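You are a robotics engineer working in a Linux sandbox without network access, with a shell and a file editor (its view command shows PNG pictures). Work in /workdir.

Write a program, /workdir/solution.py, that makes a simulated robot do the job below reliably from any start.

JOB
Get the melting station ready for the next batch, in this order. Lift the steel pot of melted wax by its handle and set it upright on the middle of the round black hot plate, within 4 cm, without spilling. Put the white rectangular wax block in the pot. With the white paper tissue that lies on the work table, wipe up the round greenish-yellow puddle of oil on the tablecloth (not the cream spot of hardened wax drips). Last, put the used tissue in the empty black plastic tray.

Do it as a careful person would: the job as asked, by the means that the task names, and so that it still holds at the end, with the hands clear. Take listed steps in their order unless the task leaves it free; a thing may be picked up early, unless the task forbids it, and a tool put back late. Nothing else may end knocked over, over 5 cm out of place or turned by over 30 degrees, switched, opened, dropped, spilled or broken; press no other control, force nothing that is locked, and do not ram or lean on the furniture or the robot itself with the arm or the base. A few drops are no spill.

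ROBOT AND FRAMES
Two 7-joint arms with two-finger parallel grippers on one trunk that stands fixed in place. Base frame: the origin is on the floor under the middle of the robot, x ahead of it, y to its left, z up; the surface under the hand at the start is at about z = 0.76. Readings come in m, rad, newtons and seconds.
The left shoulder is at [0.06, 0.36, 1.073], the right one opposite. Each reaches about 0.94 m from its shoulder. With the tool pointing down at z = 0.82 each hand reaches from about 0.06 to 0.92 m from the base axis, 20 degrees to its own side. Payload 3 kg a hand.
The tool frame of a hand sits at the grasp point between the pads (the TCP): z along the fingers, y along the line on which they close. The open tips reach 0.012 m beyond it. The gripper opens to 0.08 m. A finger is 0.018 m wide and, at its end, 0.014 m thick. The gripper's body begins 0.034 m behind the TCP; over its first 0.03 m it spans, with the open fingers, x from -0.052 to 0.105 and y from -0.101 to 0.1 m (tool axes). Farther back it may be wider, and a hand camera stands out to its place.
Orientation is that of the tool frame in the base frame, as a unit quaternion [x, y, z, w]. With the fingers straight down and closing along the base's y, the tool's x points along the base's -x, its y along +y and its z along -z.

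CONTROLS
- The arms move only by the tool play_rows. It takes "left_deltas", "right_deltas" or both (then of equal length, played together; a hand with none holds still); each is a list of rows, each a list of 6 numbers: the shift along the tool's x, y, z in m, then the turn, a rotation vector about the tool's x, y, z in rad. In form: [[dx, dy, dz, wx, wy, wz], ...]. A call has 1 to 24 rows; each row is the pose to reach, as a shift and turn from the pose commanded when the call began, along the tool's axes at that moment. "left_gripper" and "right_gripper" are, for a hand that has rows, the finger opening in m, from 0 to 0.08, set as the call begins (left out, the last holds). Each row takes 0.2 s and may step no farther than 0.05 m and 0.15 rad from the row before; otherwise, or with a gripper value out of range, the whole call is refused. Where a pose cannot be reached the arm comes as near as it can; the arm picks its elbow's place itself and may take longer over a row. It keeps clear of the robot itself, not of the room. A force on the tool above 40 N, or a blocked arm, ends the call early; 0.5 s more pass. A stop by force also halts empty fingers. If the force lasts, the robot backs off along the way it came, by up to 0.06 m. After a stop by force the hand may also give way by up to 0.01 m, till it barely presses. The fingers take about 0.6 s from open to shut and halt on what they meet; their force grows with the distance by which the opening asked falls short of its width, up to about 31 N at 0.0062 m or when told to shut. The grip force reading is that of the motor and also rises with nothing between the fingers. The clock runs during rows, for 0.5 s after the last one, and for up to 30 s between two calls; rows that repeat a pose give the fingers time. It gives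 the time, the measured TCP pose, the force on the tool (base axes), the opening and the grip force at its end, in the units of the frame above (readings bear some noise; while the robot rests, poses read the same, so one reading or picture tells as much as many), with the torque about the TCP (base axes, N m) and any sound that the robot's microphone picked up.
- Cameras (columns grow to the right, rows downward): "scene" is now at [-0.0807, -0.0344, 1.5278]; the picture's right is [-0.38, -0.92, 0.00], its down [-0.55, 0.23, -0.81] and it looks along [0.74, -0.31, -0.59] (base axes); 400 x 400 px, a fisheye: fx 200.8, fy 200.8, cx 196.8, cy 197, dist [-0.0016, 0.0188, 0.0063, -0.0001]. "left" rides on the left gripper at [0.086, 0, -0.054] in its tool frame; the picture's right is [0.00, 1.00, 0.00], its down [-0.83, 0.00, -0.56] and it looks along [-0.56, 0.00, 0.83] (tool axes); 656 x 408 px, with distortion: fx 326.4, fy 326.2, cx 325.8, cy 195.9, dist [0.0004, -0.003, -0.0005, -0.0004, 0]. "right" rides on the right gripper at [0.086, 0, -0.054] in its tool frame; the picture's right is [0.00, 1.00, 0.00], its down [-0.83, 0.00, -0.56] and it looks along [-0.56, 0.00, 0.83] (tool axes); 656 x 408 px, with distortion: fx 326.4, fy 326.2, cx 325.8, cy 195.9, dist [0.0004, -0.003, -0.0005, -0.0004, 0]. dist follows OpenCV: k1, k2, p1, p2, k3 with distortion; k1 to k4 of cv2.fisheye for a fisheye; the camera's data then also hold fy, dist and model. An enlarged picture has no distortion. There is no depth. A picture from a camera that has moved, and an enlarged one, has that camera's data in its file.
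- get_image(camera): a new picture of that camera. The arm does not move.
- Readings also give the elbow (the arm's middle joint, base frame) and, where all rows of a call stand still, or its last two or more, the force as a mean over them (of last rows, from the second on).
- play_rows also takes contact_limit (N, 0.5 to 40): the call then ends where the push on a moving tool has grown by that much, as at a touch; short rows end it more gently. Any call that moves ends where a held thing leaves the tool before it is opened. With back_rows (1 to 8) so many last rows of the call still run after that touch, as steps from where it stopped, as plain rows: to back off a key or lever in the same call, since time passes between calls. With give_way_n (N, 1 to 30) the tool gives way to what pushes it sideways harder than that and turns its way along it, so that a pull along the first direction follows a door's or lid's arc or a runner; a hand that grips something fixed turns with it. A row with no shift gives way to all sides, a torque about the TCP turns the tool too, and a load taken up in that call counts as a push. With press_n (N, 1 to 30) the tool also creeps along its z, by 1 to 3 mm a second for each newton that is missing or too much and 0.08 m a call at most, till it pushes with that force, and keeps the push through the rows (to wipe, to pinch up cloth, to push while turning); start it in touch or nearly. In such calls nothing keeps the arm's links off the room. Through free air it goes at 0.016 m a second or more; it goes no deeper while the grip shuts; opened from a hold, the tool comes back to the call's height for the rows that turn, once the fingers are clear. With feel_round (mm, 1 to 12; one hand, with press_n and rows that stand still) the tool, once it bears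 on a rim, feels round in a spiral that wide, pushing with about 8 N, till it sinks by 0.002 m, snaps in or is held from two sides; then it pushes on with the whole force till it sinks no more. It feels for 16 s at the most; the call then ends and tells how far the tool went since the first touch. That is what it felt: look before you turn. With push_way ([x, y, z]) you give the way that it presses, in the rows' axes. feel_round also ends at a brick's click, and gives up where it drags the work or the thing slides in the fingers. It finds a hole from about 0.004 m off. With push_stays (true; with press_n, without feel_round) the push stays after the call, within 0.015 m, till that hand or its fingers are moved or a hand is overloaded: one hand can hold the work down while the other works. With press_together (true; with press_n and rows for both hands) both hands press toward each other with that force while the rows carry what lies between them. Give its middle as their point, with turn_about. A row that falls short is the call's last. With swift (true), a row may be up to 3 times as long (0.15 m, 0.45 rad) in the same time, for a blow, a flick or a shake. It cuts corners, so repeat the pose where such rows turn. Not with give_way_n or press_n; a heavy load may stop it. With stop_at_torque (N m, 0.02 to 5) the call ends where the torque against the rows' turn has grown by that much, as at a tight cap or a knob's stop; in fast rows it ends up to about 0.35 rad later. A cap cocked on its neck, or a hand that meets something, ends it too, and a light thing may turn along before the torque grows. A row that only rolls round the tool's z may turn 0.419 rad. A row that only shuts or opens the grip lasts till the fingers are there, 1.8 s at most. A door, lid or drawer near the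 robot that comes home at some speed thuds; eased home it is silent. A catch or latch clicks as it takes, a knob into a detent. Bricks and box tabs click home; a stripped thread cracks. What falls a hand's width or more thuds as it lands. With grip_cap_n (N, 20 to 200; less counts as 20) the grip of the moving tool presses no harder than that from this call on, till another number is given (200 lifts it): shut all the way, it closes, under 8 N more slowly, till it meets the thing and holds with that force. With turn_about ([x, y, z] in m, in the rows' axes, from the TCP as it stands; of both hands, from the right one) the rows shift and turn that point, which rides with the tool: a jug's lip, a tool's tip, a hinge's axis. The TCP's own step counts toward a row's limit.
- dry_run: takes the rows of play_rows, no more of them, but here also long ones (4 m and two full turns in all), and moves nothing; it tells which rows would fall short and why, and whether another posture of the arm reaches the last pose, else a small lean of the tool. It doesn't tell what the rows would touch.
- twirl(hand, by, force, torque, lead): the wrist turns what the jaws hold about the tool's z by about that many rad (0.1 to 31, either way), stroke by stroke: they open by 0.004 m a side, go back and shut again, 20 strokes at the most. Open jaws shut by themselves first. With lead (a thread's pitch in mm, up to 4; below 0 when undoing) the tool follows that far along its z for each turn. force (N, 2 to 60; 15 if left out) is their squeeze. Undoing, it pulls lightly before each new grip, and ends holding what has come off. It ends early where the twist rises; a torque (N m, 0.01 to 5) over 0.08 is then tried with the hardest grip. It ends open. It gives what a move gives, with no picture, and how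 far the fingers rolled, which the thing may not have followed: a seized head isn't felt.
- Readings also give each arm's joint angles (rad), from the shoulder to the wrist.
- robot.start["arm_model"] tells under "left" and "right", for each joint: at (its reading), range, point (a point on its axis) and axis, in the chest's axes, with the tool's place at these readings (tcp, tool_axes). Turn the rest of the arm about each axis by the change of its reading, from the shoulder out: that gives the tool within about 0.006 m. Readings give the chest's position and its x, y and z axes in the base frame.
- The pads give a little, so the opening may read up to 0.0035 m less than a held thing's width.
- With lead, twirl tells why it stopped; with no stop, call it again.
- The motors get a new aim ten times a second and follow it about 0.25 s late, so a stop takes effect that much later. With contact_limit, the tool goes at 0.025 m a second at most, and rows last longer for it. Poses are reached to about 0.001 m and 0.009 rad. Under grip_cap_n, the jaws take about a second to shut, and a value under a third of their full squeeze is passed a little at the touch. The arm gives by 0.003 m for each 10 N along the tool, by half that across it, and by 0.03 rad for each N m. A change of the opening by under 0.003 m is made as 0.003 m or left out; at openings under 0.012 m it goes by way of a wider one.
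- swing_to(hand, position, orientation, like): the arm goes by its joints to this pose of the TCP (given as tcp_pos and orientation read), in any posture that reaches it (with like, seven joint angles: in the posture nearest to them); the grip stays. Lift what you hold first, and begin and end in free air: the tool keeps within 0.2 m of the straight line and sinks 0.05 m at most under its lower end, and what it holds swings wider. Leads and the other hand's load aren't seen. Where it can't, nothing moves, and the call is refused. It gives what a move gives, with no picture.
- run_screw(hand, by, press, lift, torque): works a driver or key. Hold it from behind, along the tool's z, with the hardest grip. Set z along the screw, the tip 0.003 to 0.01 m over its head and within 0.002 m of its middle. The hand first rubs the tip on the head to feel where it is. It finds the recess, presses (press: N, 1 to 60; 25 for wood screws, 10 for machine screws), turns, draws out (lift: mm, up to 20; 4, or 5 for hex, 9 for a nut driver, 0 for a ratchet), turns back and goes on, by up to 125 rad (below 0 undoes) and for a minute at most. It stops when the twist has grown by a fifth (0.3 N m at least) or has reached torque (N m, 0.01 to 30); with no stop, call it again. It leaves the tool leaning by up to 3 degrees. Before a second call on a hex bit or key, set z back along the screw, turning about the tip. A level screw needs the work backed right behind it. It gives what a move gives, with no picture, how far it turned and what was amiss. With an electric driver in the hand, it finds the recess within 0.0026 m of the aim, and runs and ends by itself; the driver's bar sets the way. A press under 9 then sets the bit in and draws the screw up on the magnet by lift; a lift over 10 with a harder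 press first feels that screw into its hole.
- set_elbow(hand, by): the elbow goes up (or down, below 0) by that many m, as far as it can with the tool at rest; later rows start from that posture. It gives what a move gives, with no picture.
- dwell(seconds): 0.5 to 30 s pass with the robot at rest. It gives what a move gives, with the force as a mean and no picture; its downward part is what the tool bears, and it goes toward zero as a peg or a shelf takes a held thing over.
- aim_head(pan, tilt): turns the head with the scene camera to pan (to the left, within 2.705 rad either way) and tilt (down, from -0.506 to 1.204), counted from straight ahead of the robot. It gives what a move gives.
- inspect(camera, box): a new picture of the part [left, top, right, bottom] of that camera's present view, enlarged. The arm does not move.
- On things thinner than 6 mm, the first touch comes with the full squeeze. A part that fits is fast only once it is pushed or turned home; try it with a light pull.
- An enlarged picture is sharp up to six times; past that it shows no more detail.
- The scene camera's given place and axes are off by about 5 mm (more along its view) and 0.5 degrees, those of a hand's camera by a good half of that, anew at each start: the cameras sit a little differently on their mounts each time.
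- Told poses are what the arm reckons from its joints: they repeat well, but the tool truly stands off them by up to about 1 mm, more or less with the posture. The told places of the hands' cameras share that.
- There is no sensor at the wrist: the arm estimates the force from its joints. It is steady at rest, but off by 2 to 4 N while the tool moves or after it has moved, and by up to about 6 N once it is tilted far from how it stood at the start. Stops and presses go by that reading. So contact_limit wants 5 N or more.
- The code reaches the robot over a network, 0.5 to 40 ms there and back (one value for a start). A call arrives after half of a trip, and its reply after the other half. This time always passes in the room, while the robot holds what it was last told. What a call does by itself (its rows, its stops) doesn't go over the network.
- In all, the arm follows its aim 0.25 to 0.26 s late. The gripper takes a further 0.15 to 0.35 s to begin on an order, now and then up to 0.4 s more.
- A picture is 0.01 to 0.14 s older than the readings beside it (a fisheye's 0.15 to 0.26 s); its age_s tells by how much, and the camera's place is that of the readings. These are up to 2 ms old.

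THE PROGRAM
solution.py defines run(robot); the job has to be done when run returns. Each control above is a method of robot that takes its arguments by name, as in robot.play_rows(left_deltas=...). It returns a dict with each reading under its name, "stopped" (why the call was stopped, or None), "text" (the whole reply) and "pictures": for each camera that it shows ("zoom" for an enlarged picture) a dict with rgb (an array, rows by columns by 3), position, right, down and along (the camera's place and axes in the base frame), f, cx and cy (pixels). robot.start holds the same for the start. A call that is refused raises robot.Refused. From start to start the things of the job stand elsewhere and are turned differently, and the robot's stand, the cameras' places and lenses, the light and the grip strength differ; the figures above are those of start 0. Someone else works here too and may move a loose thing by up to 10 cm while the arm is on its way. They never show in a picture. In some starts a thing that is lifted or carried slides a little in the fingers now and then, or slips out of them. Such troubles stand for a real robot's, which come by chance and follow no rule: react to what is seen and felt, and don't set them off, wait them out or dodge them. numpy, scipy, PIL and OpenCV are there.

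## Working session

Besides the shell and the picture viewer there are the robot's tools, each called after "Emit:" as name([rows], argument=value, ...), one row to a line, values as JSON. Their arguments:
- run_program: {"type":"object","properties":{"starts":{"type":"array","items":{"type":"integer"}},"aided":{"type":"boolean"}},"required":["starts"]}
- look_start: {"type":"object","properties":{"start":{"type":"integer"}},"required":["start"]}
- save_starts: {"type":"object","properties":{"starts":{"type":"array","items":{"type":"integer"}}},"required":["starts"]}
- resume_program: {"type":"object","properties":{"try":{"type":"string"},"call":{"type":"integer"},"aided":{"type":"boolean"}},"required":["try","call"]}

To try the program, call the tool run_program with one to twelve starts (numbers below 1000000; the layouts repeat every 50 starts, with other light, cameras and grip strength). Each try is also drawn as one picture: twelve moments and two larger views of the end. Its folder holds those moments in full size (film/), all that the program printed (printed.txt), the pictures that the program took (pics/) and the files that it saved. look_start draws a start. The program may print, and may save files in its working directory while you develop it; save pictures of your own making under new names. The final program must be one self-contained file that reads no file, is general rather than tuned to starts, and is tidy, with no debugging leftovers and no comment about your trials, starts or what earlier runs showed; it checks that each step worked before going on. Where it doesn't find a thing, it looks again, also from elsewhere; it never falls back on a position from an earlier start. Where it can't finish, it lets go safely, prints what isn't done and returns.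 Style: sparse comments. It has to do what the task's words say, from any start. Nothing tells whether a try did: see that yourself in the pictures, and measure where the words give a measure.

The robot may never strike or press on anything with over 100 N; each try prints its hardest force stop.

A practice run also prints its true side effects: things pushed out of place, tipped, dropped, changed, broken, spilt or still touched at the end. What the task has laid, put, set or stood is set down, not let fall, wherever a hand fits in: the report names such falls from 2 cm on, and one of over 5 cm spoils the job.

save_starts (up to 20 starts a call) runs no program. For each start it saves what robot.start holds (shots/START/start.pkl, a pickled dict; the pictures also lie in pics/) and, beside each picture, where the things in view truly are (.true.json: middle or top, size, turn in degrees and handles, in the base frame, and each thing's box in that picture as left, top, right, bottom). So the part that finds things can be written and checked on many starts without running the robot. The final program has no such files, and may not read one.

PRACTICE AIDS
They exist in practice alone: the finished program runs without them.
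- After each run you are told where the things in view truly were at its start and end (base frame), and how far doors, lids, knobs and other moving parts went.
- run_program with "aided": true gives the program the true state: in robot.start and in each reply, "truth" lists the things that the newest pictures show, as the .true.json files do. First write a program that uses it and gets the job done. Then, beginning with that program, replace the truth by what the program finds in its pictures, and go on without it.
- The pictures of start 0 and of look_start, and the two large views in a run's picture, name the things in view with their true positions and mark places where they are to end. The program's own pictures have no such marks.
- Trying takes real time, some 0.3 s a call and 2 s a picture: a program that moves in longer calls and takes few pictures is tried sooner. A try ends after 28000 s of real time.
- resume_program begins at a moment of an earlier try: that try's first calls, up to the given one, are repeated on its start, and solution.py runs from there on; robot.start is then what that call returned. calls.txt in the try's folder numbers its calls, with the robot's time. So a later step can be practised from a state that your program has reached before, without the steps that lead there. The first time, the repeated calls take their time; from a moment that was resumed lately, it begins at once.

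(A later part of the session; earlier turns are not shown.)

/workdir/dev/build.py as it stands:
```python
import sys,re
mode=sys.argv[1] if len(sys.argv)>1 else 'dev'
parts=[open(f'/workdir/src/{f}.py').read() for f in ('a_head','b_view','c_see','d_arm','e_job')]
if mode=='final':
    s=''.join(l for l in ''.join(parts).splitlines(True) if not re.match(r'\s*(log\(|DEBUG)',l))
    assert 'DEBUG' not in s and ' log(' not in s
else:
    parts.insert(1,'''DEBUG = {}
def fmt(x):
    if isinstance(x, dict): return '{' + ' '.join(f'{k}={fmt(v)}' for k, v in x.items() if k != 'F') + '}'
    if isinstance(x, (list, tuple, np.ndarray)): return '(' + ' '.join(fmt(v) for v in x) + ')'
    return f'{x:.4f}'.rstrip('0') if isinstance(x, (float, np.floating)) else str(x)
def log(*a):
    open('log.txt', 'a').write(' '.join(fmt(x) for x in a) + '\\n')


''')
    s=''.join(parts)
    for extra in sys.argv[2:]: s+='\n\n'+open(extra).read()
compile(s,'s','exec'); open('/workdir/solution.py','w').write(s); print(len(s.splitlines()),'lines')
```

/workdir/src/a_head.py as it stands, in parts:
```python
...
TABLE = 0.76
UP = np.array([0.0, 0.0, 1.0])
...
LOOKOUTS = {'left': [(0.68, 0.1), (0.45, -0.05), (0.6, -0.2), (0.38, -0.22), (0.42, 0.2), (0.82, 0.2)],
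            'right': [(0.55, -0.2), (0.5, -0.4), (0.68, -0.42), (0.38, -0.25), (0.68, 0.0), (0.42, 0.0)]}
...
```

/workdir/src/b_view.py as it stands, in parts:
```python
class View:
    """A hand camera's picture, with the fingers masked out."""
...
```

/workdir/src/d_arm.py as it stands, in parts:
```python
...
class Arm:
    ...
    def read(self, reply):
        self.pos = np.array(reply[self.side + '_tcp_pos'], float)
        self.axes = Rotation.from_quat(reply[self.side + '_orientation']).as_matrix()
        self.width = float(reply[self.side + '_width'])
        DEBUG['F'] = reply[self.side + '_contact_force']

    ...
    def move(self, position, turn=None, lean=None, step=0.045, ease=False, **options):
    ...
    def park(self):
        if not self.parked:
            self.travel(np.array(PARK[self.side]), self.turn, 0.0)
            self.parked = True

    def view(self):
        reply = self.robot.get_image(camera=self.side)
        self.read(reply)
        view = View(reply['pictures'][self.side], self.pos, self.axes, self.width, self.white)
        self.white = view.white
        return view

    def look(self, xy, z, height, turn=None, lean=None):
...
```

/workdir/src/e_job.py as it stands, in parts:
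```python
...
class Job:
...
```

Emit:
run_program(starts=[50,71])

```text
start 50: the program crashed; ended at 9 s after 4 calls; force stops 0; side effects: none; picture: runs/015_start50/film.png
truly, at the start (base frame, m): melting pot middle [0.53, 0.09, 0.792], turned -90.0 degrees; hot plate top [0.83, 0.21, 0.832], turned -90.0 degrees; wax block middle [0.399, -0.159, 0.769], turned -121.0 degrees; paper tissue middle [0.681, -0.114, 0.767], its own corners [[0.685, -0.064, 0.766], [0.681, -0.064, 0.766], [0.681, -0.064, 0.767], [0.685, -0.065, 0.767]], 29% lying open; black plastic tray middle [0.458, -0.322, 0.772], turned -11.0 degrees; power strip switch middle [0.619, 0.362, 0.79], turned to 12.0 degrees (shut -12.0, open 12.0); hot plate cord middle [0.638, 0.307, 0.749]; plastic beaker middle [0.768, 0.045, 0.816], turned -132.0 degrees; hot plate plug middle [0.7, 0.363, 0.79], turned -90.0 degrees; heat dial middle [0.786, 0.149, 0.782], turned to 0.0 degrees (shut 0.0, open 180.0); power strip middle [0.663, 0.363, 0.774], turned -90.0 degrees; empty tealight tin middle [0.763, 0.402, 0.847], turned -74.0 degrees; empty tealight tin middle [0.775, 0.406, 0.868], turned -93.0 degrees; empty tealight tin middle [0.801, 0.395, 0.872], turned -80.0 degrees; hot plate middle [0.83, 0.21, 0.796], turned -90.0 degrees; wood slice coaster middle [0.764, 0.049, 0.765], turned -50.0 degrees
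truly, at the end (base frame, m): melting pot middle [0.53, 0.09, 0.792], turned -90.0 degrees; hot plate top [0.83, 0.21, 0.832], turned -90.0 degrees; wax block middle [0.399, -0.159, 0.769], turned -121.0 degrees; paper tissue middle [0.681, -0.114, 0.767], its own corners [[0.685, -0.064, 0.766], [0.681, -0.064, 0.766], [0.681, -0.064, 0.767], [0.685, -0.065, 0.767]], 29% lying open; black plastic tray middle [0.458, -0.322, 0.772], turned -11.0 degrees; plastic beaker middle [0.768, 0.045, 0.816], turned -132.0 degrees; heat dial middle [0.786, 0.149, 0.782], turned to 0.0 degrees (shut 0.0, open 180.0); wood slice coaster middle [0.764, 0.049, 0.765], turned -50.0 degrees; hot plate middle [0.83, 0.21, 0.796], turned -90.0 degrees; empty tealight tin middle [0.801, 0.395, 0.872], turned -80.0 degrees; wicked tealight tin middle [0.775, -0.068, 0.77], turned 126.0 degrees; empty tealight tin middle [0.775, 0.406, 0.868], turned -93.0 degrees; hot plate plug middle [0.7, 0.363, 0.79], turned -90.0 degrees; power strip switch middle [0.619, 0.362, 0.79], turned to 12.0 degrees (shut -12.0, open 12.0); empty tealight tin middle [0.763, 0.402, 0.847], turned -74.0 degrees; hot plate cord middle [0.638, 0.307, 0.749]
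truly, parts that move: power strip switch turns from -12 (shut) to 12 (open) degrees: 12 at the start, 12 to 12 on the way, 12 at the end; heat dial turns from 0 (shut) to 180 (open) degrees: 0 at the start, 0 to 0 on the way, 0 at the end
Traceback (most recent call last):
  File "solution.py", line 751, in run
    steps[0][1]()
    ~~~~~~~~~~~^^
  File "solution.py", line 583, in pot_onto_plate
    self.find(self.left, THE_PLATE)
    ~~~~~~~~~^^^^^^^^^^^^^^^^^^^^^^
  File "solution.py", line 497, in find
    spot = thing.glimpse(self.look(eye, xy, TABLE, 0.46), xy, 0.35)
                         ~~~~~~~~~^^^^^^^^^^^^^^^^^^^^^^
  File "solution.py", line 475, in look
    return arm.look(xy, z, height)
           ~~~~~~~~^^^^^^^^^^^^^^^
  File "solution.py", line 426, in look
    return self.view()
           ~~~~~~~~~^^
  File "solution.py", line 414, in view
    self.read(reply)
    ~~~~~~~~~^^^^^^^
  File "solution.py", line 356, in read
    self.pos = np.array(reply[self.side + '_tcp_pos'], float)
                        ~~~~~^^^^^^^^^^^^^^^^^^^^^^^^
KeyError: 'left_tcp_pos'

start 71: the program crashed; ended at 8 s after 4 calls; force stops 0; side effects: none; picture: runs/015_start71/film.png
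truly, at the start (base frame, m): melting pot middle [0.58, 0.04, 0.792], turned -90.0 degrees; hot plate top [0.88, 0.16, 0.832], turned -90.0 degrees; wax block middle [0.423, -0.072, 0.769], turned -136.0 degrees; paper tissue middle [0.731, -0.163, 0.767], its own corners [[0.735, -0.114, 0.766], [0.731, -0.114, 0.766], [0.731, -0.114, 0.767], [0.735, -0.114, 0.767]], 29% lying open; black plastic tray middle [0.452, -0.446, 0.772], turned -132.0 degrees; power strip switch middle [0.669, 0.313, 0.79], turned to 12.0 degrees (shut -12.0, open 12.0); hot plate cord middle [0.688, 0.257, 0.749]; hot plate plug middle [0.75, 0.313, 0.79], turned -90.0 degrees; power strip middle [0.713, 0.313, 0.774], turned -90.0 degrees; plastic beaker middle [0.818, -0.005, 0.816], turned -132.0 degrees; heat dial middle [0.836, 0.1, 0.782], turned to 0.0 degrees (shut 0.0, open 180.0); empty tealight tin middle [0.813, 0.352, 0.847], turned -74.0 degrees; empty tealight tin middle [0.825, 0.356, 0.868], turned -93.0 degrees; empty tealight tin middle [0.851, 0.345, 0.872], turned -80.0 degrees; hot plate middle [0.88, 0.16, 0.796], turned -90.0 degrees; empty tealight tin middle [0.8, 0.396, 0.855], turned -90.0 degrees
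truly, at the end (base frame, m): melting pot middle [0.58, 0.04, 0.792], turned -90.0 degrees; hot plate top [0.88, 0.16, 0.832], turned -90.0 degrees; wax block middle [0.423, -0.072, 0.769], turned -136.0 degrees; paper tissue middle [0.731, -0.163, 0.767], its own corners [[0.735, -0.114, 0.766], [0.731, -0.114, 0.766], [0.731, -0.114, 0.767], [0.735, -0.114, 0.767]], 29% lying open; black plastic tray middle [0.452, -0.446, 0.772], turned -132.0 degrees; plastic beaker middle [0.818, -0.005, 0.816], turned -132.0 degrees; heat dial middle [0.836, 0.1, 0.782], turned to 0.0 degrees (shut 0.0, open 180.0); power strip switch middle [0.669, 0.313, 0.79], turned to 12.0 degrees (shut -12.0, open 12.0); hot plate plug middle [0.75, 0.313, 0.79], turned -90.0 degrees; empty tealight tin middle [0.825, 0.356, 0.868], turned -93.0 degrees; empty tealight tin middle [0.851, 0.345, 0.872], turned -80.0 degrees; hot plate cord middle [0.688, 0.257, 0.749]; empty tealight tin middle [0.813, 0.352, 0.847], turned -74.0 degrees; hot plate middle [0.88, 0.16, 0.796], turned -90.0 degrees; wood slice coaster middle [0.814, -0.001, 0.765], turned -50.0 degrees; power strip middle [0.713, 0.313, 0.774], turned -90.0 degrees
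truly, parts that move: power strip switch turns from -12 (shut) to 12 (open) degrees: 12 at the start, 12 to 12 on the way, 12 at the end; heat dial turns from 0 (shut) to 180 (open) degrees: 0 at the start, 0 to 0 on the way, 0 at the end
Traceback (most recent call last):
  File "solution.py", line 751, in run
    steps[0][1]()
    ~~~~~~~~~~~^^
  File "solution.py", line 583, in pot_onto_plate
    self.find(self.left, THE_PLATE)
    ~~~~~~~~~^^^^^^^^^^^^^^^^^^^^^^
  File "solution.py", line 497, in find
    spot = thing.glimpse(self.look(eye, xy, TABLE, 0.46), xy, 0.35)
                         ~~~~~~~~~^^^^^^^^^^^^^^^^^^^^^^
  File "solution.py", line 475, in look
    return arm.look(xy, z, height)
           ~~~~~~~~^^^^^^^^^^^^^^^
  File "solution.py", line 426, in look
    return self.view()
           ~~~~~~~~~^^
  File "solution.py", line 414, in view
    self.read(reply)
    ~~~~~~~~~^^^^^^^
  File "solution.py", line 356, in read
    self.pos = np.array(reply[self.side + '_tcp_pos'], float)
                        ~~~~~^^^^^^^^^^^^^^^^^^^^^^^^
KeyError: 'left_tcp_pos'
```

```bash
cd /workdir/src; python - <<'E'
s=open('d_arm.py').read()
s=s.replace("""        reply = self.robot.get_image(camera=self.side)
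        self.read(reply)
        view = View(reply['pictures'][self.side], self.pos, self.axes, self.width, self.white)
""","""        picture = self.robot.get_image(camera=self.side)['pictures'][self.side]
        view = View(picture, self.pos, self.axes, self.width, self.white)
""")
open('d_arm.py','w').write(s)
E
python /workdir/dev/build.py
```

```text
755 lines
```

Emit:
run_program(starts=[50,71])

```text
start 50: the program ran to its end; ended at 342 s after 223 calls; force stops 0; side effects: tissue is still touched; picture: runs/016_start50/film.png
truly, at the start (base frame, m): melting pot middle [0.53, 0.09, 0.792], turned -90.0 degrees; hot plate top [0.83, 0.21, 0.832], turned -90.0 degrees; wax block middle [0.399, -0.159, 0.769], turned -121.0 degrees; paper tissue middle [0.681, -0.114, 0.767], its own corners [[0.685, -0.064, 0.766], [0.681, -0.064, 0.766], [0.681, -0.064, 0.767], [0.685, -0.065, 0.767]], 29% lying open; black plastic tray middle [0.458, -0.322, 0.772], turned -11.0 degrees; power strip switch middle [0.619, 0.362, 0.79], turned to 12.0 degrees (shut -12.0, open 12.0); hot plate cord middle [0.638, 0.307, 0.749]; plastic beaker middle [0.768, 0.045, 0.816], turned -132.0 degrees; hot plate plug middle [0.7, 0.363, 0.79], turned -90.0 degrees; heat dial middle [0.786, 0.149, 0.782], turned to 0.0 degrees (shut 0.0, open 180.0); power strip middle [0.663, 0.363, 0.774], turned -90.0 degrees; empty tealight tin middle [0.763, 0.402, 0.847], turned -74.0 degrees; empty tealight tin middle [0.775, 0.406, 0.868], turned -93.0 degrees; empty tealight tin middle [0.801, 0.395, 0.872], turned -80.0 degrees; hot plate middle [0.83, 0.21, 0.796], turned -90.0 degrees; wood slice coaster middle [0.764, 0.049, 0.765], turned -50.0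 degrees
truly, at the end (base frame, m): melting pot middle [0.783, 0.205, 0.864], turned -81.0 degrees; hot plate top [0.83, 0.21, 0.832], turned -90.0 degrees; wax block middle [0.364, -0.096, 0.769], turned -57.0 degrees; paper tissue middle [0.429, -0.551, 1.105], its own corners [[0.458, -0.532, 1.098], [0.439, -0.543, 1.097], [0.42, -0.546, 1.099], [0.417, -0.542, 1.099]], 11% lying open; black plastic tray middle [0.458, -0.322, 0.772], turned -11.0 degrees; power strip switch middle [0.619, 0.362, 0.79], turned to 12.0 degrees (shut -12.0, open 12.0); power strip middle [0.663, 0.363, 0.774], turned -90.0 degrees; hot plate plug middle [0.7, 0.363, 0.79], turned -90.0 degrees; empty tealight tin middle [0.749, 0.478, 0.87], turned -107.0 degrees; hot plate cord middle [0.638, 0.307, 0.749]; empty tealight tin middle [0.775, 0.406, 0.868], turned -93.0 degrees; empty tealight tin middle [0.75, 0.446, 0.855], turned -90.0 degrees; empty tealight tin middle [0.763, 0.402, 0.847], turned -74.0 degrees; empty tealight tin middle [0.753, 0.422, 0.84], turned -91.0 degrees; empty tealight tin middle [0.801, 0.395, 0.872], turned -80.0 degrees; empty tealight tin middle [0.755, 0.468, 0.84], turned -80.0 degrees
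truly, parts that move: power strip switch turns from -12 (shut) to 12 (open) degrees: 12 at the start, 12 to 12 on the way, 12 at the end; heat dial turns from 0 (shut) to 180 (open) degrees: 0 at the start, 0 to 0 on the way, 0 at the end
Stopped: the tray was not found. Not done: put the tissue in the tray.

start 71: the program ran to its end; ended at 377 s after 251 calls; force stops 1, the hardest at 48 N; side effects: wax block is still touched; picture: runs/016_start71/film.png
truly, at the start (base frame, m): melting pot middle [0.58, 0.04, 0.792], turned -90.0 degrees; hot plate top [0.88, 0.16, 0.832], turned -90.0 degrees; wax block middle [0.423, -0.072, 0.769], turned -136.0 degrees; paper tissue middle [0.731, -0.163, 0.767], its own corners [[0.735, -0.114, 0.766], [0.731, -0.114, 0.766], [0.731, -0.114, 0.767], [0.735, -0.114, 0.767]], 29% lying open; black plastic tray middle [0.452, -0.446, 0.772], turned -132.0 degrees; power strip switch middle [0.669, 0.313, 0.79], turned to 12.0 degrees (shut -12.0, open 12.0); hot plate cord middle [0.688, 0.257, 0.749]; hot plate plug middle [0.75, 0.313, 0.79], turned -90.0 degrees; power strip middle [0.713, 0.313, 0.774], turned -90.0 degrees; plastic beaker middle [0.818, -0.005, 0.816], turned -132.0 degrees; heat dial middle [0.836, 0.1, 0.782], turned to 0.0 degrees (shut 0.0, open 180.0); empty tealight tin middle [0.813, 0.352, 0.847], turned -74.0 degrees; empty tealight tin middle [0.825, 0.356, 0.868], turned -93.0 degrees; empty tealight tin middle [0.851, 0.345, 0.872], turned -80.0 degrees; hot plate middle [0.88, 0.16, 0.796], turned -90.0 degrees; empty tealight tin middle [0.8, 0.396, 0.855], turned -90.0 degrees
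truly, at the end (base frame, m): melting pot middle [0.835, 0.153, 0.864], turned -78.0 degrees; wax block middle [0.436, 0.336, 1.03], turned -177.0 degrees; paper tissue middle [0.433, -0.524, 0.78], its own corners [[0.449, -0.501, 0.771], [0.443, -0.521, 0.789], [0.432, -0.504, 0.764], [0.444, -0.503, 0.765]], 11% lying open; black plastic tray middle [0.452, -0.446, 0.772], turned -132.0 degrees; power strip middle [0.713, 0.313, 0.774], turned -90.0 degrees; hot plate cord middle [0.688, 0.257, 0.749]; hot plate plug middle [0.75, 0.313, 0.79], turned -90.0 degrees; empty tealight tin middle [0.851, 0.345, 0.872], turned -80.0 degrees
truly, parts that move: power strip switch turns from -12 (shut) to 12 (open) degrees: 12 at the start, 12 to 12 on the way, 12 at the end; heat dial turns from 0 (shut) to 180 (open) degrees: 0 at the start, 0 to 0 on the way, 0 at the end
```

```bash
cd /workdir; cut -c1-330 runs/016_start50/log.txt; echo; cut -c1-330 runs/016_start71/log.txt
```

```text
wide left hot plate ((0.8287 0.2162) 0.) {score=0.48}
close left hot plate ((0.8308 0.2164) 0.) {score=0.6673}
wide left pot ((0.5795 0.0974) 0.) {wax=0.8295 rim=0.4992}
close left pot ((0.5772 0.096) 0.0033) {wax=0.8373 rim=0.7067 score=0.3431 second=0.1335}
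hover pot ((0.5783 0.0954) 0.0085) {wax=0.8304 rim=0.3787 score=0.5157 second=0.158}
in hand 0.0327 (0.1061 -0.0019) {wax=0.7035 rim=0.2851}
pot width 0.0327 0.1061
in hand 0.0323 (0.106 -0.0011) {wax=0.7071 rim=0.2943}
watch ((0.8278 0.2055) 0.) {wax=0.7071 rim=0.2943 score=0.4791}
in hand 0.0323 (0.1063 -0.0017) {wax=0.7057 rim=0.2958}
set (0.7263 0.1953 0.8896) (-2.2 0.1 2.4)
close left pot on the hot plate ((0.8345 0.221) 0.1683) {wax=0.8277 rim=0.6049 score=0.4704 second=0.2421}
wide left wax block None {score=0.1332}
wide left wax block ((0.3993 -0.1505) 1.0247) {score=0.6094}
close left wax block ((0.3996 -0.1533) 1.0352) {score=0.6948}
hover wax block ((0.3964 -0.1563) 1.0049) {score=0.4421}
block width 0.0353
close left pot on the hot plate None {wax=0.8271 rim=0.4748 score=0.1227 second=0.1102}
wide left pot on the hot plate ((0.8303 0.2176) 0.1413) {wax=0.8197 rim=0.3138 score=0.5623 second=0.1841}
close left pot on the hot plate None {wax=0.8274 rim=0.4687 score=0.1371 second=0.1144}
wide left pot on the hot plate None {wax=0.}
wide left pot on the hot plate None {wax=0.}
wide left pot on the hot plate None {wax=0.}
wide left pot on the hot plate None {wax=0.}
wide left pot on the hot plate None {wax=0.8271 rim=0.6093 score=0.1656 second=0.1471}
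wide right pot on the hot plate None {wax=0.}
wide right pot on the hot plate None {wax=0.}
wide right pot on the hot plate None {wax=0.}
wide right pot on the hot plate None {wax=0.}
wide right pot on the hot plate ((0.826 0.2088) 0.1398) {wax=0.7721 rim=0.3994 score=0.5455 second=0.298}
STOP/SHORT right (0.7551 0.1664 1.0919) (0.7849 0.2088 1.0831) None time_s: 107.7
left_tcp_pos: [0.4501, 0.33, 1.1198]
left_orientation: [1.0, -0.001, -0.002, 0.001]
left_contact_force: [-1.0, -0.3, -0.2]
left_moment: [0.02, 0.0, -0.09]
left_width: 0.035
left_grasp_force: 32.2
left_joint angles: [-1.763, 1.079, 2.197, 2.386, -0.791, 1.581, -2.354]
left_elbow: [0.077
close right pot on the hot plate ((0.8304 0.2099) 0.1488) {wax=0.8337 rim=0.6585 score=0.5446 second=0.1262}
lay (0.8304 0.2099 0.866) -3.2416 0.
STOP/SHORT left (0.5106 0.3111 1.093) (0.8304 0.2099 0.95) None time_s: 109.3
left_tcp_pos: [0.5106, 0.3111, 1.093]
left_orientation: [1.0, -0.008, -0.001, -0.002]
left_contact_force: [-1.1, 0.8, 0.7]
left_moment: [-0.24, -0.04, -0.2]
left_width: 0.035
left_grasp_force: 32.1
left_joint angles: [-1.595, 0.96, 2.014, 2.267, -0.84, 1.475, -2.381]
left_elbow: [0.128
close left pot on the hot plate None {wax=0.8292 rim=0.5174 score=0.1528 second=0.1371}
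wide left pot on the hot plate ((0.8303 0.2174) 0.142) {wax=0.8151 rim=0.318 score=0.5508 second=0.1668}
close left pot on the hot plate None {wax=0.8296 rim=0.4884 score=0.124 second=0.1118}
STOP/SHORT left (0.4076 -0.0505 1.1285) (0.4089 -0.05 1.1271) stopped in row 11 (left hand): the held thing left the tool; the commanded pose is now the measured one time_s: 123.6
left_tcp_pos: [0.4076, -0.0505, 1.1285]
left_orientation: [0.956, 0.002, 0.293, -0.001]
left_contact_force: [-0.6, 0.7, 0.9]
left_moment: [0.09, -0.03, -0.17]
left_width: 0.0175
left_grasp_force: 0.0
left_joint angles: [-0.929, 0.494, 2.077, 2.227, -1.101, 1.168, -1.511]
left_elbow: [0
wide left pot on the hot plate None {wax=0.}
wide left pot on the hot plate None {wax=0.}
wide left pot on the hot plate None {wax=0.}
wide left pot on the hot plate None {wax=0.}
wide left pot on the hot plate ((0.8354 0.2135) 0.076) {wax=0.8274 rim=0.6007 score=0.29 second=0.1869}
close left pot on the hot plate None {wax=0.8261 rim=0.623 score=0.1848 second=0.113}
wide right pot on the hot plate None {wax=0.}
wide right pot on the hot plate None {wax=0.}
wide right pot on the hot plate None {wax=0.}
wide right pot on the hot plate None {wax=0.}
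wide right pot on the hot plate ((0.8255 0.2076) 0.1353) {wax=0.7711 rim=0.3902 score=0.5647 second=0.3131}
STOP/SHORT right (0.755 0.1652 1.0935) (0.7845 0.2076 1.0831) None time_s: 153.9
left_tcp_pos: [0.4511, 0.3296, 1.1197]
left_orientation: [1.0, -0.002, 0.0, 0.0]
left_contact_force: [0.1, 0.5, -0.2]
left_moment: [-0.06, -0.04, -0.08]
left_width: 0.0
left_grasp_force: 26.4
left_joint angles: [-1.66, 1.199, 2.178, 2.368, -0.878, 1.682, -2.278]
left_elbow: [0.1032, 0.
close right pot on the hot plate ((0.8303 0.2098) 0.1488) {wax=0.8314 rim=0.6627 score=0.5673 second=0.1344}
close left pot on the hot plate None {wax=0.8274 rim=0.6366 score=0.1968 second=0.1343}
wide left pot on the hot plate ((0.8302 0.2177) 0.1413) {wax=0.8185 rim=0.3018 score=0.5522 second=0.1486}
close left pot on the hot plate None {wax=0.8262 rim=0.6175 score=0.1574 second=0.1175}
wide left pot on the hot plate None {wax=0.}
wide left pot on the hot plate None {wax=0.}
wide left pot on the hot plate None {wax=0.}
wide left pot on the hot plate None {wax=0.}
wide left pot on the hot plate ((0.8331 0.2156) 0.1045) {wax=0.8275 rim=0.607 score=0.2802 second=0.1492}
close left pot on the hot plate None {wax=0.822 rim=0.6205 score=0.186 second=0.1164}
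STOP/SHORT left (0.4668 0.3234 1.1184) (0.45 0.33 1.12) stopped in row 9 (left hand): the arm was blocked (forearm on something outside); the commanded pose is now the measured one time_s: 185.1
left_tcp_pos: [0.4668, 0.3234, 1.1184]
left_orientation: [1.0, -0.003, 0.022, 0.001]
left_contact_force: [0.7, -0.2, 0.7]
left_moment: [0.03, 0.13, -0.14]
left_width: 0.0
left_grasp_force: 26.6
left_joint angles: [-1.538, 1.325, 2.161, 2.346, -1.007, 1.759, -2.203]
left_elbow: [0.138, 
wide right pot on the hot plate None {wax=0.}
STOP/SHORT right (0.5085 -0.2124 1.1269) (0.5127 -0.4 1.1339) stopped in row 2 (left hand): the arm was blocked (forearm on something outside); the commanded pose is now the measured one time_s: 188.5
left_tcp_pos: [0.4668, 0.3233, 1.1186]
left_orientation: [1.0, -0.002, 0.022, 0.001]
left_contact_force: [0.3, -0.2, 1.0]
left_moment: [0.04, 0.0, -0.02]
left_width: 0.0
left_grasp_force: 27.0
left_joint angles: [-1.538, 1.325, 2.161, 2.344, -1.005, 1.759, -2.203]
left_elbow: [0.1381, 
wide right pot on the hot plate None {wax=0.}
wide right pot on the hot plate None {wax=0.}
wide right pot on the hot plate None {wax=0.}
wide right pot on the hot plate ((0.8258 0.2083) 0.1383) {wax=0.7685 rim=0.3695 score=0.5219 second=0.3068}
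STOP/SHORT right (0.7532 0.1676 1.0908) (0.7848 0.2083 1.0831) None time_s: 198.8
left_tcp_pos: [0.4667, 0.3237, 1.119]
left_orientation: [1.0, -0.002, 0.022, 0.001]
left_contact_force: [0.4, -0.1, 1.3]
left_moment: [-0.11, -0.02, -0.09]
left_width: 0.0
left_grasp_force: 26.1
left_joint angles: [-1.538, 1.323, 2.161, 2.344, -1.004, 1.761, -2.203]
left_elbow: [0.138,
close right pot on the hot plate ((0.8302 0.2101) 0.148) {wax=0.8321 rim=0.6491 score=0.5589 second=0.1567}
pale 6351
STOP/SHORT right (0.5089 -0.2001 1.126) (0.5089 -0.2 1.1271) stopped in row 10 (left hand): the arm was blocked (forearm on something outside); the commanded pose is now the measured one time_s: 202.7
left_tcp_pos: [0.4667, 0.3237, 1.1191]
left_orientation: [1.0, -0.002, 0.022, 0.002]
left_contact_force: [1.0, -0.2, 0.7]
left_moment: [-0.22, 0.12, -0.01]
left_width: 0.0
left_grasp_force: 26.4
left_joint angles: [-1.538, 1.323, 2.161, 2.344, -1.004, 1.761, -2.203]
left_elbow: [0.138,
wide right oil puddle ((0.4824 -0.1034) 0.) {area=5166 cloth=1.}
close right oil puddle ((0.5027 -0.1033) 0.) {area=2894 cloth=0.9803}
wide right tray ((0.4586 -0.3187) 2.9416) {score=0.7772}
close right tray ((0.4562 -0.3225) 2.9521) {score=0.8825}
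wide right tissue ((0.6762 -0.1146) 1.085) {score=0.6515}
close right tissue ((0.6776 -0.1157) 1.094) {score=0.7194}
hover tissue ((0.6784 -0.1168) 1.0925) {score=0.6488}
STOP/SHORT right (0.6791 -0.115 0.7743) (0.6776 -0.1157 0.768) stopped in row 10 (right hand): the force on the tool changed by as much as was asked; the commanded pose now lies on the row's line, as far along as the tool got time_s: 224.3
left_tcp_pos: [0.4668, 0.3235, 1.1189]
left_orientation: [1.0, -0.002, 0.022, 0.001]
left_contact_force: [0.3, -0.3, 1.1]
left_moment: [-0.02, 0.04, -0.03]
left_width: 0.0
left_grasp_force: 26.7
left_joint angles: [-1.538, 1.323, 2.161, 2.344, -1.004, 1.761, -2.203]
left_elbow: [0.138,
touch (0.6791 -0.115 0.7743) (-0.5 1.1 2.)
tissue width 0.0023 (-0.5 0.5 3.5)
tissue width 0.0023 None
stroke (0.4884 -0.0952) 2.6691 0.0023 None
stroke (0.479 -0.1136) 2.6691 0.0023 None
stroke (0.4978 -0.0768) 2.6691 0.0023 None
stroke (0.4696 -0.132) 2.6691 0.0023 None
oil ((356 (0.483 -0.106)))
stroke (0.4837 -0.1073) 2.6691 0.0023 None
oil ()
close right tray None {score=0.261}
wide right tray None {score=0.3066}
wide right tray None {score=0.1849}
STOP/SHORT right (0.6351 -0.4175 1.1258) (0.6389 -0.42 1.1271) stopped in row 3 (left hand): the arm was blocked; the commanded pose is now the measured one time_s: 289.0
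left_tcp_pos: [0.4669, 0.3233, 1.1189]
left_orientation: [1.0, -0.003, 0.022, 0.001]
left_contact_force: [-0.6, 0.6, 0.7]
left_moment: [-0.04, 0.02, -0.02]
left_width: 0.0
left_grasp_force: 26.7
left_joint angles: [-1.538, 1.323, 2.161, 2.344, -1.004, 1.759, -2.203]
left_elbow: [0.138,
wide right tray None {score=0.1571}
wide right tray ((0.4561 -0.3201) 2.9491) {score=0.8502}
close right tray None {score=0.2744}
wide right tray None {score=0.2808}
wide right tray ((0.4574 -0.3113) 2.9446) {score=0.7237}
close right tray None {score=0.2564}
wide left tray None {score=0.2983}
wide left tray ((0.4583 -0.3065) 2.9446) {score=0.8775}
close left tray None {score=0.3581}
wide left tray None {score=0.2184}
wide left tray ((0.4571 -0.3128) 2.9551) {score=0.778}
close left tray None {score=0.3694}
wide left tray None {score=0.41}
wide left tray None {score=0.348}
STOP/SHORT left (0.4601 0.3253 1.1209) (0.45 0.33 1.12) stopped in row 8 (left hand): the arm was blocked (forearm on something outside); the commanded pose is now the measured one time_s: 342.0
left_tcp_pos: [0.4601, 0.3253, 1.1209]
left_orientation: [1.0, -0.002, 0.017, -0.001]
left_contact_force: [0.1, 1.2, 0.3]
left_moment: [-0.09, -0.2, -0.13]
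left_width: 0.0
left_grasp_force: 26.4
left_joint angles: [-1.649, 1.189, 2.175, 2.367, -0.904, 1.653, -2.274]
left_elbow: [0.1059

wide left hot plate None {score=0.3995}
wide left hot plate None {score=0.3253}
wide left hot plate None {score=0.1798}
wide left hot plate None {score=0.252}
wide left hot plate None {score=0.24}
wide left hot plate ((0.8797 0.1623) 0.) {score=0.5704}
close left hot plate ((0.8797 0.1618) 0.) {score=0.6672}
wide left pot ((0.6298 0.0413) 0.) {wax=0.8211 rim=0.5628}
close left pot ((0.6271 0.0397) -0.0095) {wax=0.8367 rim=0.6987 score=0.3628 second=0.1149}
hover pot ((0.6266 0.0417) 0.0055) {wax=0.8331 rim=0.3989 score=0.5356 second=0.1584}
in hand 0.0324 (0.1041 0.0009) {wax=0.7201 rim=0.2886}
pot width 0.0324 0.1041
in hand 0.0324 (0.1041 0.0018) {wax=0.7199 rim=0.2911}
watch ((0.8785 0.1502) 0.) {wax=0.7199 rim=0.2911 score=0.4716}
in hand 0.0324 (0.104 0.0009) {wax=0.732 rim=0.2742}
set (0.7775 0.1403 0.8889) (0.5 -0.6 -1.6)
close left pot on the hot plate ((0.8841 0.1616) 0.187) {wax=0.8474 rim=0.6204 score=0.4313 second=0.1929}
wide left wax block None {score=0.2377}
wide left wax block ((0.4234 -0.0704) 0.7629) {score=0.665}
close left wax block ((0.4228 -0.071) 0.7674) {score=0.6524}
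hover wax block None {score=0.3566}
close left wax block ((0.4228 -0.0708) 0.7659) {score=0.674}
block width 0.0354
close left pot on the hot plate None {wax=0.8394 rim=0.4745 score=0.1235 second=0.0829}
wide left pot on the hot plate ((0.8801 0.1621) 0.202) {wax=0.6766 rim=0.2723 score=0.5784 second=0.1449}
close left pot on the hot plate None {wax=0.8504 rim=0.4705 score=0.1144 second=0.0749}
wide left pot on the hot plate None {wax=0.}
wide left pot on the hot plate None {wax=0.}
wide left pot on the hot plate None {wax=0.}
wide left pot on the hot plate None {wax=0.}
wide left pot on the hot plate ((0.8811 0.1637) 0.2005) {wax=0.8427 rim=0.5152 score=0.3512 second=0.2841}
close left pot on the hot plate None {wax=0.8521 rim=0.4652 score=0.0961 second=0.0786}
wide right pot on the hot plate None {wax=0.}
wide right pot on the hot plate None {wax=0.}
wide right pot on the hot plate None {wax=0.}
wide right pot on the hot plate None {wax=0.}
wide right pot on the hot plate ((0.8835 0.1626) 0.1915) {wax=0.605 rim=0.2561 score=0.6339 second=0.2409}
STOP/SHORT right (0.7919 0.1202 1.094) (0.8425 0.1626 1.0831) None time_s: 128.2
left_tcp_pos: [0.4497, 0.33, 1.1195]
left_orientation: [1.0, 0.002, 0.0, -0.001]
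left_contact_force: [2.1, -0.9, -0.2]
left_moment: [0.06, 0.18, -0.02]
left_width: 0.0354
left_grasp_force: 23.7
left_joint angles: [0.014, -0.52, 0.056, 2.459, 0.028, 1.201, -3.084]
left_elbow: [-0.0251, 
close right pot on the hot plate ((0.8877 0.1644) 0.1803) {wax=0.8392 rim=0.4505 score=0.3948 second=0.1624}
lay (0.885 0.1647 0.8744) -3.2416 0.28
STOP/SHORT left (0.6881 0.2388 1.026) (0.885 0.1647 0.95) None time_s: 132.9
left_tcp_pos: [0.6881, 0.2388, 1.026]
left_orientation: [0.997, -0.028, 0.077, 0.003]
left_contact_force: [0.1, -1.2, -1.5]
left_moment: [0.06, 0.14, 0.08]
left_width: 0.0354
left_grasp_force: 23.6
left_joint angles: [2.253, -0.611, -1.885, 1.871, -0.735, 1.016, -2.552]
left_elbow: [0.
close left pot on the hot plate None {wax=0.8415 rim=0.4507 score=0.1023 second=0.0714}
wide left pot on the hot plate ((0.8803 0.1628) 0.2028) {wax=0.6777 rim=0.2737 score=0.5729 second=0.1233}
close left pot on the hot plate None {wax=0.8481 rim=0.466 score=0.0975 second=0.0971}
wide left pot on the hot plate None {wax=0.}
wide left pot on the hot plate None {wax=0.}
wide left pot on the hot plate None {wax=0.}
wide left pot on the hot plate None {wax=0.}
wide left pot on the hot plate ((0.8807 0.1642) 0.2208) {wax=0.8437 rim=0.5111 score=0.2921 second=0.1989}
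close left pot on the hot plate None {wax=0.846 rim=0.4879 score=0.1201 second=0.0773}
wide right pot on the hot plate None {wax=0.}
wide right pot on the hot plate None {wax=0.}
wide right pot on the hot plate None {wax=0.}
wide right pot on the hot plate None {wax=0.}
wide right pot on the hot plate ((0.8836 0.1636) 0.1968) {wax=0.5869 rim=0.2468 score=0.6401 second=0.2325}
STOP/SHORT right (0.7899 0.1234 1.0932) (0.8426 0.1636 1.0831) None time_s: 174.6
left_tcp_pos: [0.4501, 0.3302, 1.1213]
left_orientation: [1.0, 0.001, -0.001, -0.001]
left_contact_force: [1.6, -0.7, -1.0]
left_moment: [0.03, 0.29, 0.01]
left_width: 0.0354
left_grasp_force: 24.1
left_joint angles: [2.36, 0.707, -2.433, 2.429, 0.45, 1.316, -3.466]
left_elbow: [-0.014
close right pot on the hot plate ((0.8869 0.1636) 0.1908) {wax=0.8429 rim=0.4405 score=0.3659 second=0.1734}
lay (0.8841 0.1638 0.8744) -3.2416 0.28
STOP/SHORT left (0.6724 0.2456 1.0325) (0.8841 0.1638 0.95) None time_s: 178.1
left_tcp_pos: [0.6724, 0.2456, 1.0325]
left_orientation: [0.997, -0.025, 0.07, 0.001]
left_contact_force: [1.7, -0.3, -0.4]
left_moment: [-0.18, 0.2, 0.1]
left_width: 0.0354
left_grasp_force: 24.0
left_joint angles: [2.311, -0.401, -2.026, 1.939, -0.487, 0.932, -2.69]
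left_elbow: [0.22
close left pot on the hot plate None {wax=0.8407 rim=0.4519 score=0.1129 second=0.0816}
wide left pot on the hot plate ((0.88 0.1629) 0.202) {wax=0.6962 rim=0.2727 score=0.5754 second=0.1224}
close left pot on the hot plate None {wax=0.8499 rim=0.4701 score=0.1047 second=0.0905}
wide left pot on the hot plate None {wax=0.}
wide left pot on the hot plate None {wax=0.}
wide left pot on the hot plate None {wax=0.}
wide left pot on the hot plate None {wax=0.}
wide left pot on the hot plate ((0.8807 0.1644) 0.2043) {wax=0.8447 rim=0.5044 score=0.2796 second=0.178}
close left pot on the hot plate None {wax=0.8489 rim=0.4893 score=0.1117 second=0.0752}
wide right pot on the hot plate None {wax=0.}
wide right pot on the hot plate None {wax=0.}
wide right pot on the hot plate None {wax=0.}
wide right pot on the hot plate None {wax=0.}
wide right pot on the hot plate ((0.8837 0.1625) 0.1938) {wax=0.6059 rim=0.2458 score=0.6334 second=0.2305}
STOP/SHORT right (0.7904 0.1213 1.0943) (0.8426 0.1625 1.0831) None time_s: 219.7
left_tcp_pos: [0.4496, 0.3293, 1.1201]
left_orientation: [1.0, -0.002, 0.001, -0.001]
left_contact_force: [1.6, -0.7, 1.0]
left_moment: [-0.03, 0.14, 0.11]
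left_width: 0.0354
left_grasp_force: 24.0
left_joint angles: [2.353, 0.717, -2.424, 2.435, 0.463, 1.314, -3.477]
left_elbow: [-0.0
close right pot on the hot plate ((0.8869 0.1633) 0.1908) {wax=0.8399 rim=0.4393 score=0.4011 second=0.1743}
pale 6350
wide right oil puddle ((0.5532 -0.1471) 0.) {area=2350 cloth=0.9526}
close right oil puddle ((0.5528 -0.1479) 0.) {area=2051 cloth=0.901}
wide right tray None {score=0.3502}
wide right tray ((0.4547 -0.4425) 0.8352) {score=0.8384}
close right tray ((0.4539 -0.4436) 0.8352) {score=0.731}
wide right tissue ((0.732 -0.162) 1.0667) {score=0.6054}
close right tissue ((0.7318 -0.1627) 1.0895) {score=0.6965}
hover tissue ((0.7331 -0.1643) 1.0877) {score=0.5815}
STOP/SHORT right (0.7316 -0.163 0.775) (0.7318 -0.1627 0.768) stopped in row 10 (right hand): the force on the tool changed by as much as was asked; the commanded pose now lies on the row's line, as far along as the tool got time_s: 250.8
left_tcp_pos: [0.4496, 0.3292, 1.12]
left_orientation: [1.0, -0.002, 0.001, -0.001]
left_contact_force: [2.0, 0.8, -0.6]
left_moment: [-0.22, 0.26, 0.05]
left_width: 0.0354
left_grasp_force: 24.1
left_joint angles: [2.351, 0.717, -2.424, 2.435, 0.463, 1.316, -3.478]
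left_elbow: [-0.014
touch (0.7316 -0.163 0.775) (1.1 -0.1 -0.4)
tissue width 0.0021 (0.3 1. 3.6)
tissue width 0.0021 None
stroke (0.5533 -0.1475) 2.6609 0.0021 None
stroke (0.5614 -0.132) 2.6609 0.0021 None
stroke (0.5452 -0.163) 2.6609 0.0021 None
oil ((229 (0.547 -0.161)) (64 (0.551 -0.118)))
stroke (0.5487 -0.1434) 2.6609 0.0021 None
stroke (0.5578 -0.126) 2.6609 0.0021 None
stroke (0.5397 -0.1607) 2.6609 0.0021 None
oil ()
close right tray None {score=0.338}
wide right tray ((0.4531 -0.4408) 0.8427) {score=0.7669}
close right tray None {score=0.2787}
wide right tray None {score=0.2756}
wide right tray None {score=0.1674}
wide right tray ((0.4543 -0.4411) 0.8397) {score=0.7814}
close right tray None {score=0.3274}
wide right tray None {score=0.2412}
wide right tray None {score=0.4228}
wide left tray None {score=0.2162}
wide left tray None {score=0.447}
wide left tray ((0.4516 -0.4431) 0.8457) {score=0.7153}
STOP/SHORT left (0.4347 -0.3982 0.9984) (0.4105 -0.4431 0.9711) None time_s: 353.9
left_tcp_pos: [0.4347, -0.3982, 0.9984]
left_orientation: [0.956, -0.005, 0.294, 0.001]
left_contact_force: [-0.3, -1.4, -0.1]
left_moment: [0.05, 0.23, 0.21]
left_width: 0.0354
left_grasp_force: 24.1
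left_joint angles: [1.489, 1.367, -1.192, 0.473, 0.613, 1.299, -2.028]
left_elbow: [0
close left tray None {score=0.4733}
wide left tray ((0.4527 -0.4431) 0.8382) {score=0.7311}
STOP/SHORT left (0.3995 -0.4091 0.9954) (0.4116 -0.4431 0.9711) None time_s: 361.4
left_tcp_pos: [0.3995, -0.4091, 0.9954]
left_orientation: [0.957, 0.002, 0.292, 0.0]
left_contact_force: [0.0, -1.1, -1.0]
left_moment: [-0.07, 0.13, 0.2]
left_width: 0.0354
left_grasp_force: 24.6
left_joint angles: [1.501, 1.365, -1.133, 0.417, 0.546, 1.344, -1.955]
left_elbow: [0.156
close left tray ((0.4519 -0.4441) 0.8427) {score=0.6755}
STOP/SHORT right (0.4368 -0.5056 1.0456) (0.4519 -0.4441 0.95) stopped in row 6 (right hand): the force on the tool passed its limit at 48 N (the readings are from after the stop) (hand on the other arm); the commanded pose is now the measured one time_s: 364.1
left_tcp_pos: [0.4138, -0.4134, 0.9801]
left_orientation: [0.962, 0.033, 0.269, 0.036]
left_contact_force: [-0.5, 3.4, -2.5]
left_moment: [-0.44, 0.06, -0.04]
left_width: 0.0354
left_grasp_force: 24.5
left_joint angles: [1.492, 1.365, -1.1, 0.469, 0.586, 1.258, -1.915]
left_elbow: [0.1
STOP/SHORT right (0.4375 -0.506 1.0436) (0.4498 -0.4529 0.8205) stopped in row 2 (right hand): the force on the tool changed by as much as was asked (hand on the other arm); the commanded pose now lies on the row's line, as far along as the tool got time_s: 365.1
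left_tcp_pos: [0.4145, -0.4146, 0.9774]
left_orientation: [0.962, 0.035, 0.267, 0.038]
left_contact_force: [-0.3, 0.8, -3.5]
left_moment: [-0.22, 0.15, 0.09]
left_width: 0.0354
left_grasp_force: 22.9
left_joint angles: [1.501, 1.363, -1.1, 0.492, 0.595, 1.243, -1.916]
left_elbow: [0.15
tray (0.4375 -0.506 1.0436)
STOP/SHORT left (0.4371 0.337 1.0397) (0.45 0.33 1.12) None time_s: 373.8
left_tcp_pos: [0.4371, 0.337, 1.0397]
left_orientation: [0.998, 0.025, -0.027, 0.042]
left_contact_force: [1.3, 1.1, -1.1]
left_moment: [-0.19, 0.11, -0.04]
left_width: 0.0354
left_grasp_force: 23.5
left_joint angles: [2.442, 0.588, -2.459, 2.59, 0.482, 1.143, -3.438]
left_elbow: [-0.0
```

```bash
cd /workdir; cat > dev/x1.py <<'E'
def run(robot):
    job = Job(robot)
    class Spy:
        def __init__(s, r): s.r = r
        def __getattr__(s, n): return getattr(s.r, n)
        def play_rows(s, **k):
            r = s.r.play_rows(**k); h = 'left' if 'left_deltas' in k else 'right'
            log(h, r['time_s'], np.round(r[h + '_tcp_pos'], 2), 'elbow', np.round(r[h + '_elbow'], 2), np.round(r[h + '_joint angles'], 2)); s.last = r
            return r
    spy = Spy(robot); job.left.robot = job.right.robot = spy
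    job.left.view = job.right.view = lambda: None
    def up(a):
        r = robot.set_elbow(hand=a.side, by=0.3); h = a.side
        log('  UP', r['time_s'], np.round(r[h + '_tcp_pos'], 3), 'elbow', np.round(r[h + '_elbow'], 2), np.round(r[h + '_joint angles'], 2), r['stopped'], r['text'].splitlines()[-1][:150])
    for fix in (0, 1):
        for a in (job.left, job.right):
            for xy in LOOKOUTS[a.side]:
                job.look(a, np.array(xy), TABLE, 0.46)
                if fix: up(a)
            a.park(); up(a)
    a = job.right
    a.move([1.0, -0.4, 1.12]); log(spy.last['text'][-600:])
    r = robot.play_rows(right_deltas=[[0, 0, 0, 0, 0, 0]] * 2); log(r['right_tcp_pos'])
    r = robot.play_rows(right_deltas=[[-0.03, 0, 0, 0, 0, 0]] * 2); log(r['right_tcp_pos'])
    log(robot.dry_run(right_deltas=[[0.3, 0, 0, 0, 0, 0]]))
    log(robot.start['arm_model']['right']['range'])
E
python dev/build.py dev dev/x1.py
```

```text
783 lines
```

Emit:
run_program(starts=[50], aided=true)

```text
start 50: the program ran to its end; ended at 92 s after 51 calls; force stops 0; side effects: none; picture: runs/017_start50/film.png
truly, at the start (base frame, m): melting pot middle [0.53, 0.09, 0.792], turned -90.0 degrees; hot plate top [0.83, 0.21, 0.832], turned -90.0 degrees; wax block middle [0.399, -0.159, 0.769], turned -121.0 degrees; paper tissue middle [0.681, -0.114, 0.767], its own corners [[0.685, -0.064, 0.766], [0.681, -0.064, 0.766], [0.681, -0.064, 0.767], [0.685, -0.065, 0.767]], 29% lying open; black plastic tray middle [0.458, -0.322, 0.772], turned -11.0 degrees; power strip switch middle [0.619, 0.362, 0.79], turned to 12.0 degrees (shut -12.0, open 12.0); hot plate cord middle [0.638, 0.307, 0.749]; plastic beaker middle [0.768, 0.045, 0.816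], turned -132.0 degrees; hot plate plug middle [0.7, 0.363, 0.79], turned -90.0 degrees; heat dial middle [0.786, 0.149, 0.782], turned to 0.0 degrees (shut 0.0, open 180.0); power strip middle [0.663, 0.363, 0.774], turned -90.0 degrees; empty tealight tin middle [0.763, 0.402, 0.847], turned -74.0 degrees; empty tealight tin middle [0.775, 0.406, 0.868], turned -93.0 degrees; empty tealight tin middle [0.801, 0.395, 0.872], turned -80.0 degrees; hot plate middle [0.83, 0.21, 0.796], turned -90.0 degrees; wood slice coaster middle [0.764, 0.049, 0.765], turned -50.0 degrees
truly, at the end (base frame, m): melting pot middle [0.53, 0.09, 0.792], turned -90.0 degrees; hot plate top [0.83, 0.21, 0.832], turned -90.0 degrees; wax block middle [0.399, -0.159, 0.769], turned -121.0 degrees; paper tissue middle [0.681, -0.114, 0.767], its own corners [[0.685, -0.064, 0.766], [0.681, -0.064, 0.766], [0.681, -0.064, 0.767], [0.685, -0.065, 0.767]], 29% lying open; black plastic tray middle [0.458, -0.322, 0.772], turned -11.0 degrees; glass votive candle middle [0.824, -0.435, 0.786], turned -56.0 degrees; glass votive candle middle [0.816, -0.487, 0.786], turned -82.0 degrees; glass votive candle middle [0.831, -0.382, 0.786], turned -48.0 degrees; glass votive candle middle [0.875, -0.442, 0.786], turned -79.0 degrees; glass votive candle middle [0.868, -0.494, 0.786], turned -62.0 degrees; glass votive candle middle [0.883, -0.389, 0.786], turned -83.0 degrees; glass votive candle middle [0.839, -0.33, 0.786], turned -84.0 degrees; votive carton middle [0.879, -0.415, 0.783], turned -98.0 degrees; glass votive candle middle [0.89, -0.337, 0.786], turned -73.0 degrees; steel tumbler middle [0.95, -0.65, 0.863], turned -90.0 degrees; power strip switch middle [0.619, 0.362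, 0.79], turned to 12.0 degrees (shut -12.0, open 12.0)
truly, parts that move: power strip switch turns from -12 (shut) to 12 (open) degrees: 12 at the start, 12 to 12 on the way, 12 at the end; heat dial turns from 0 (shut) to 180 (open) degrees: 0 at the start, 0 to 0 on the way, 0 at the end
```

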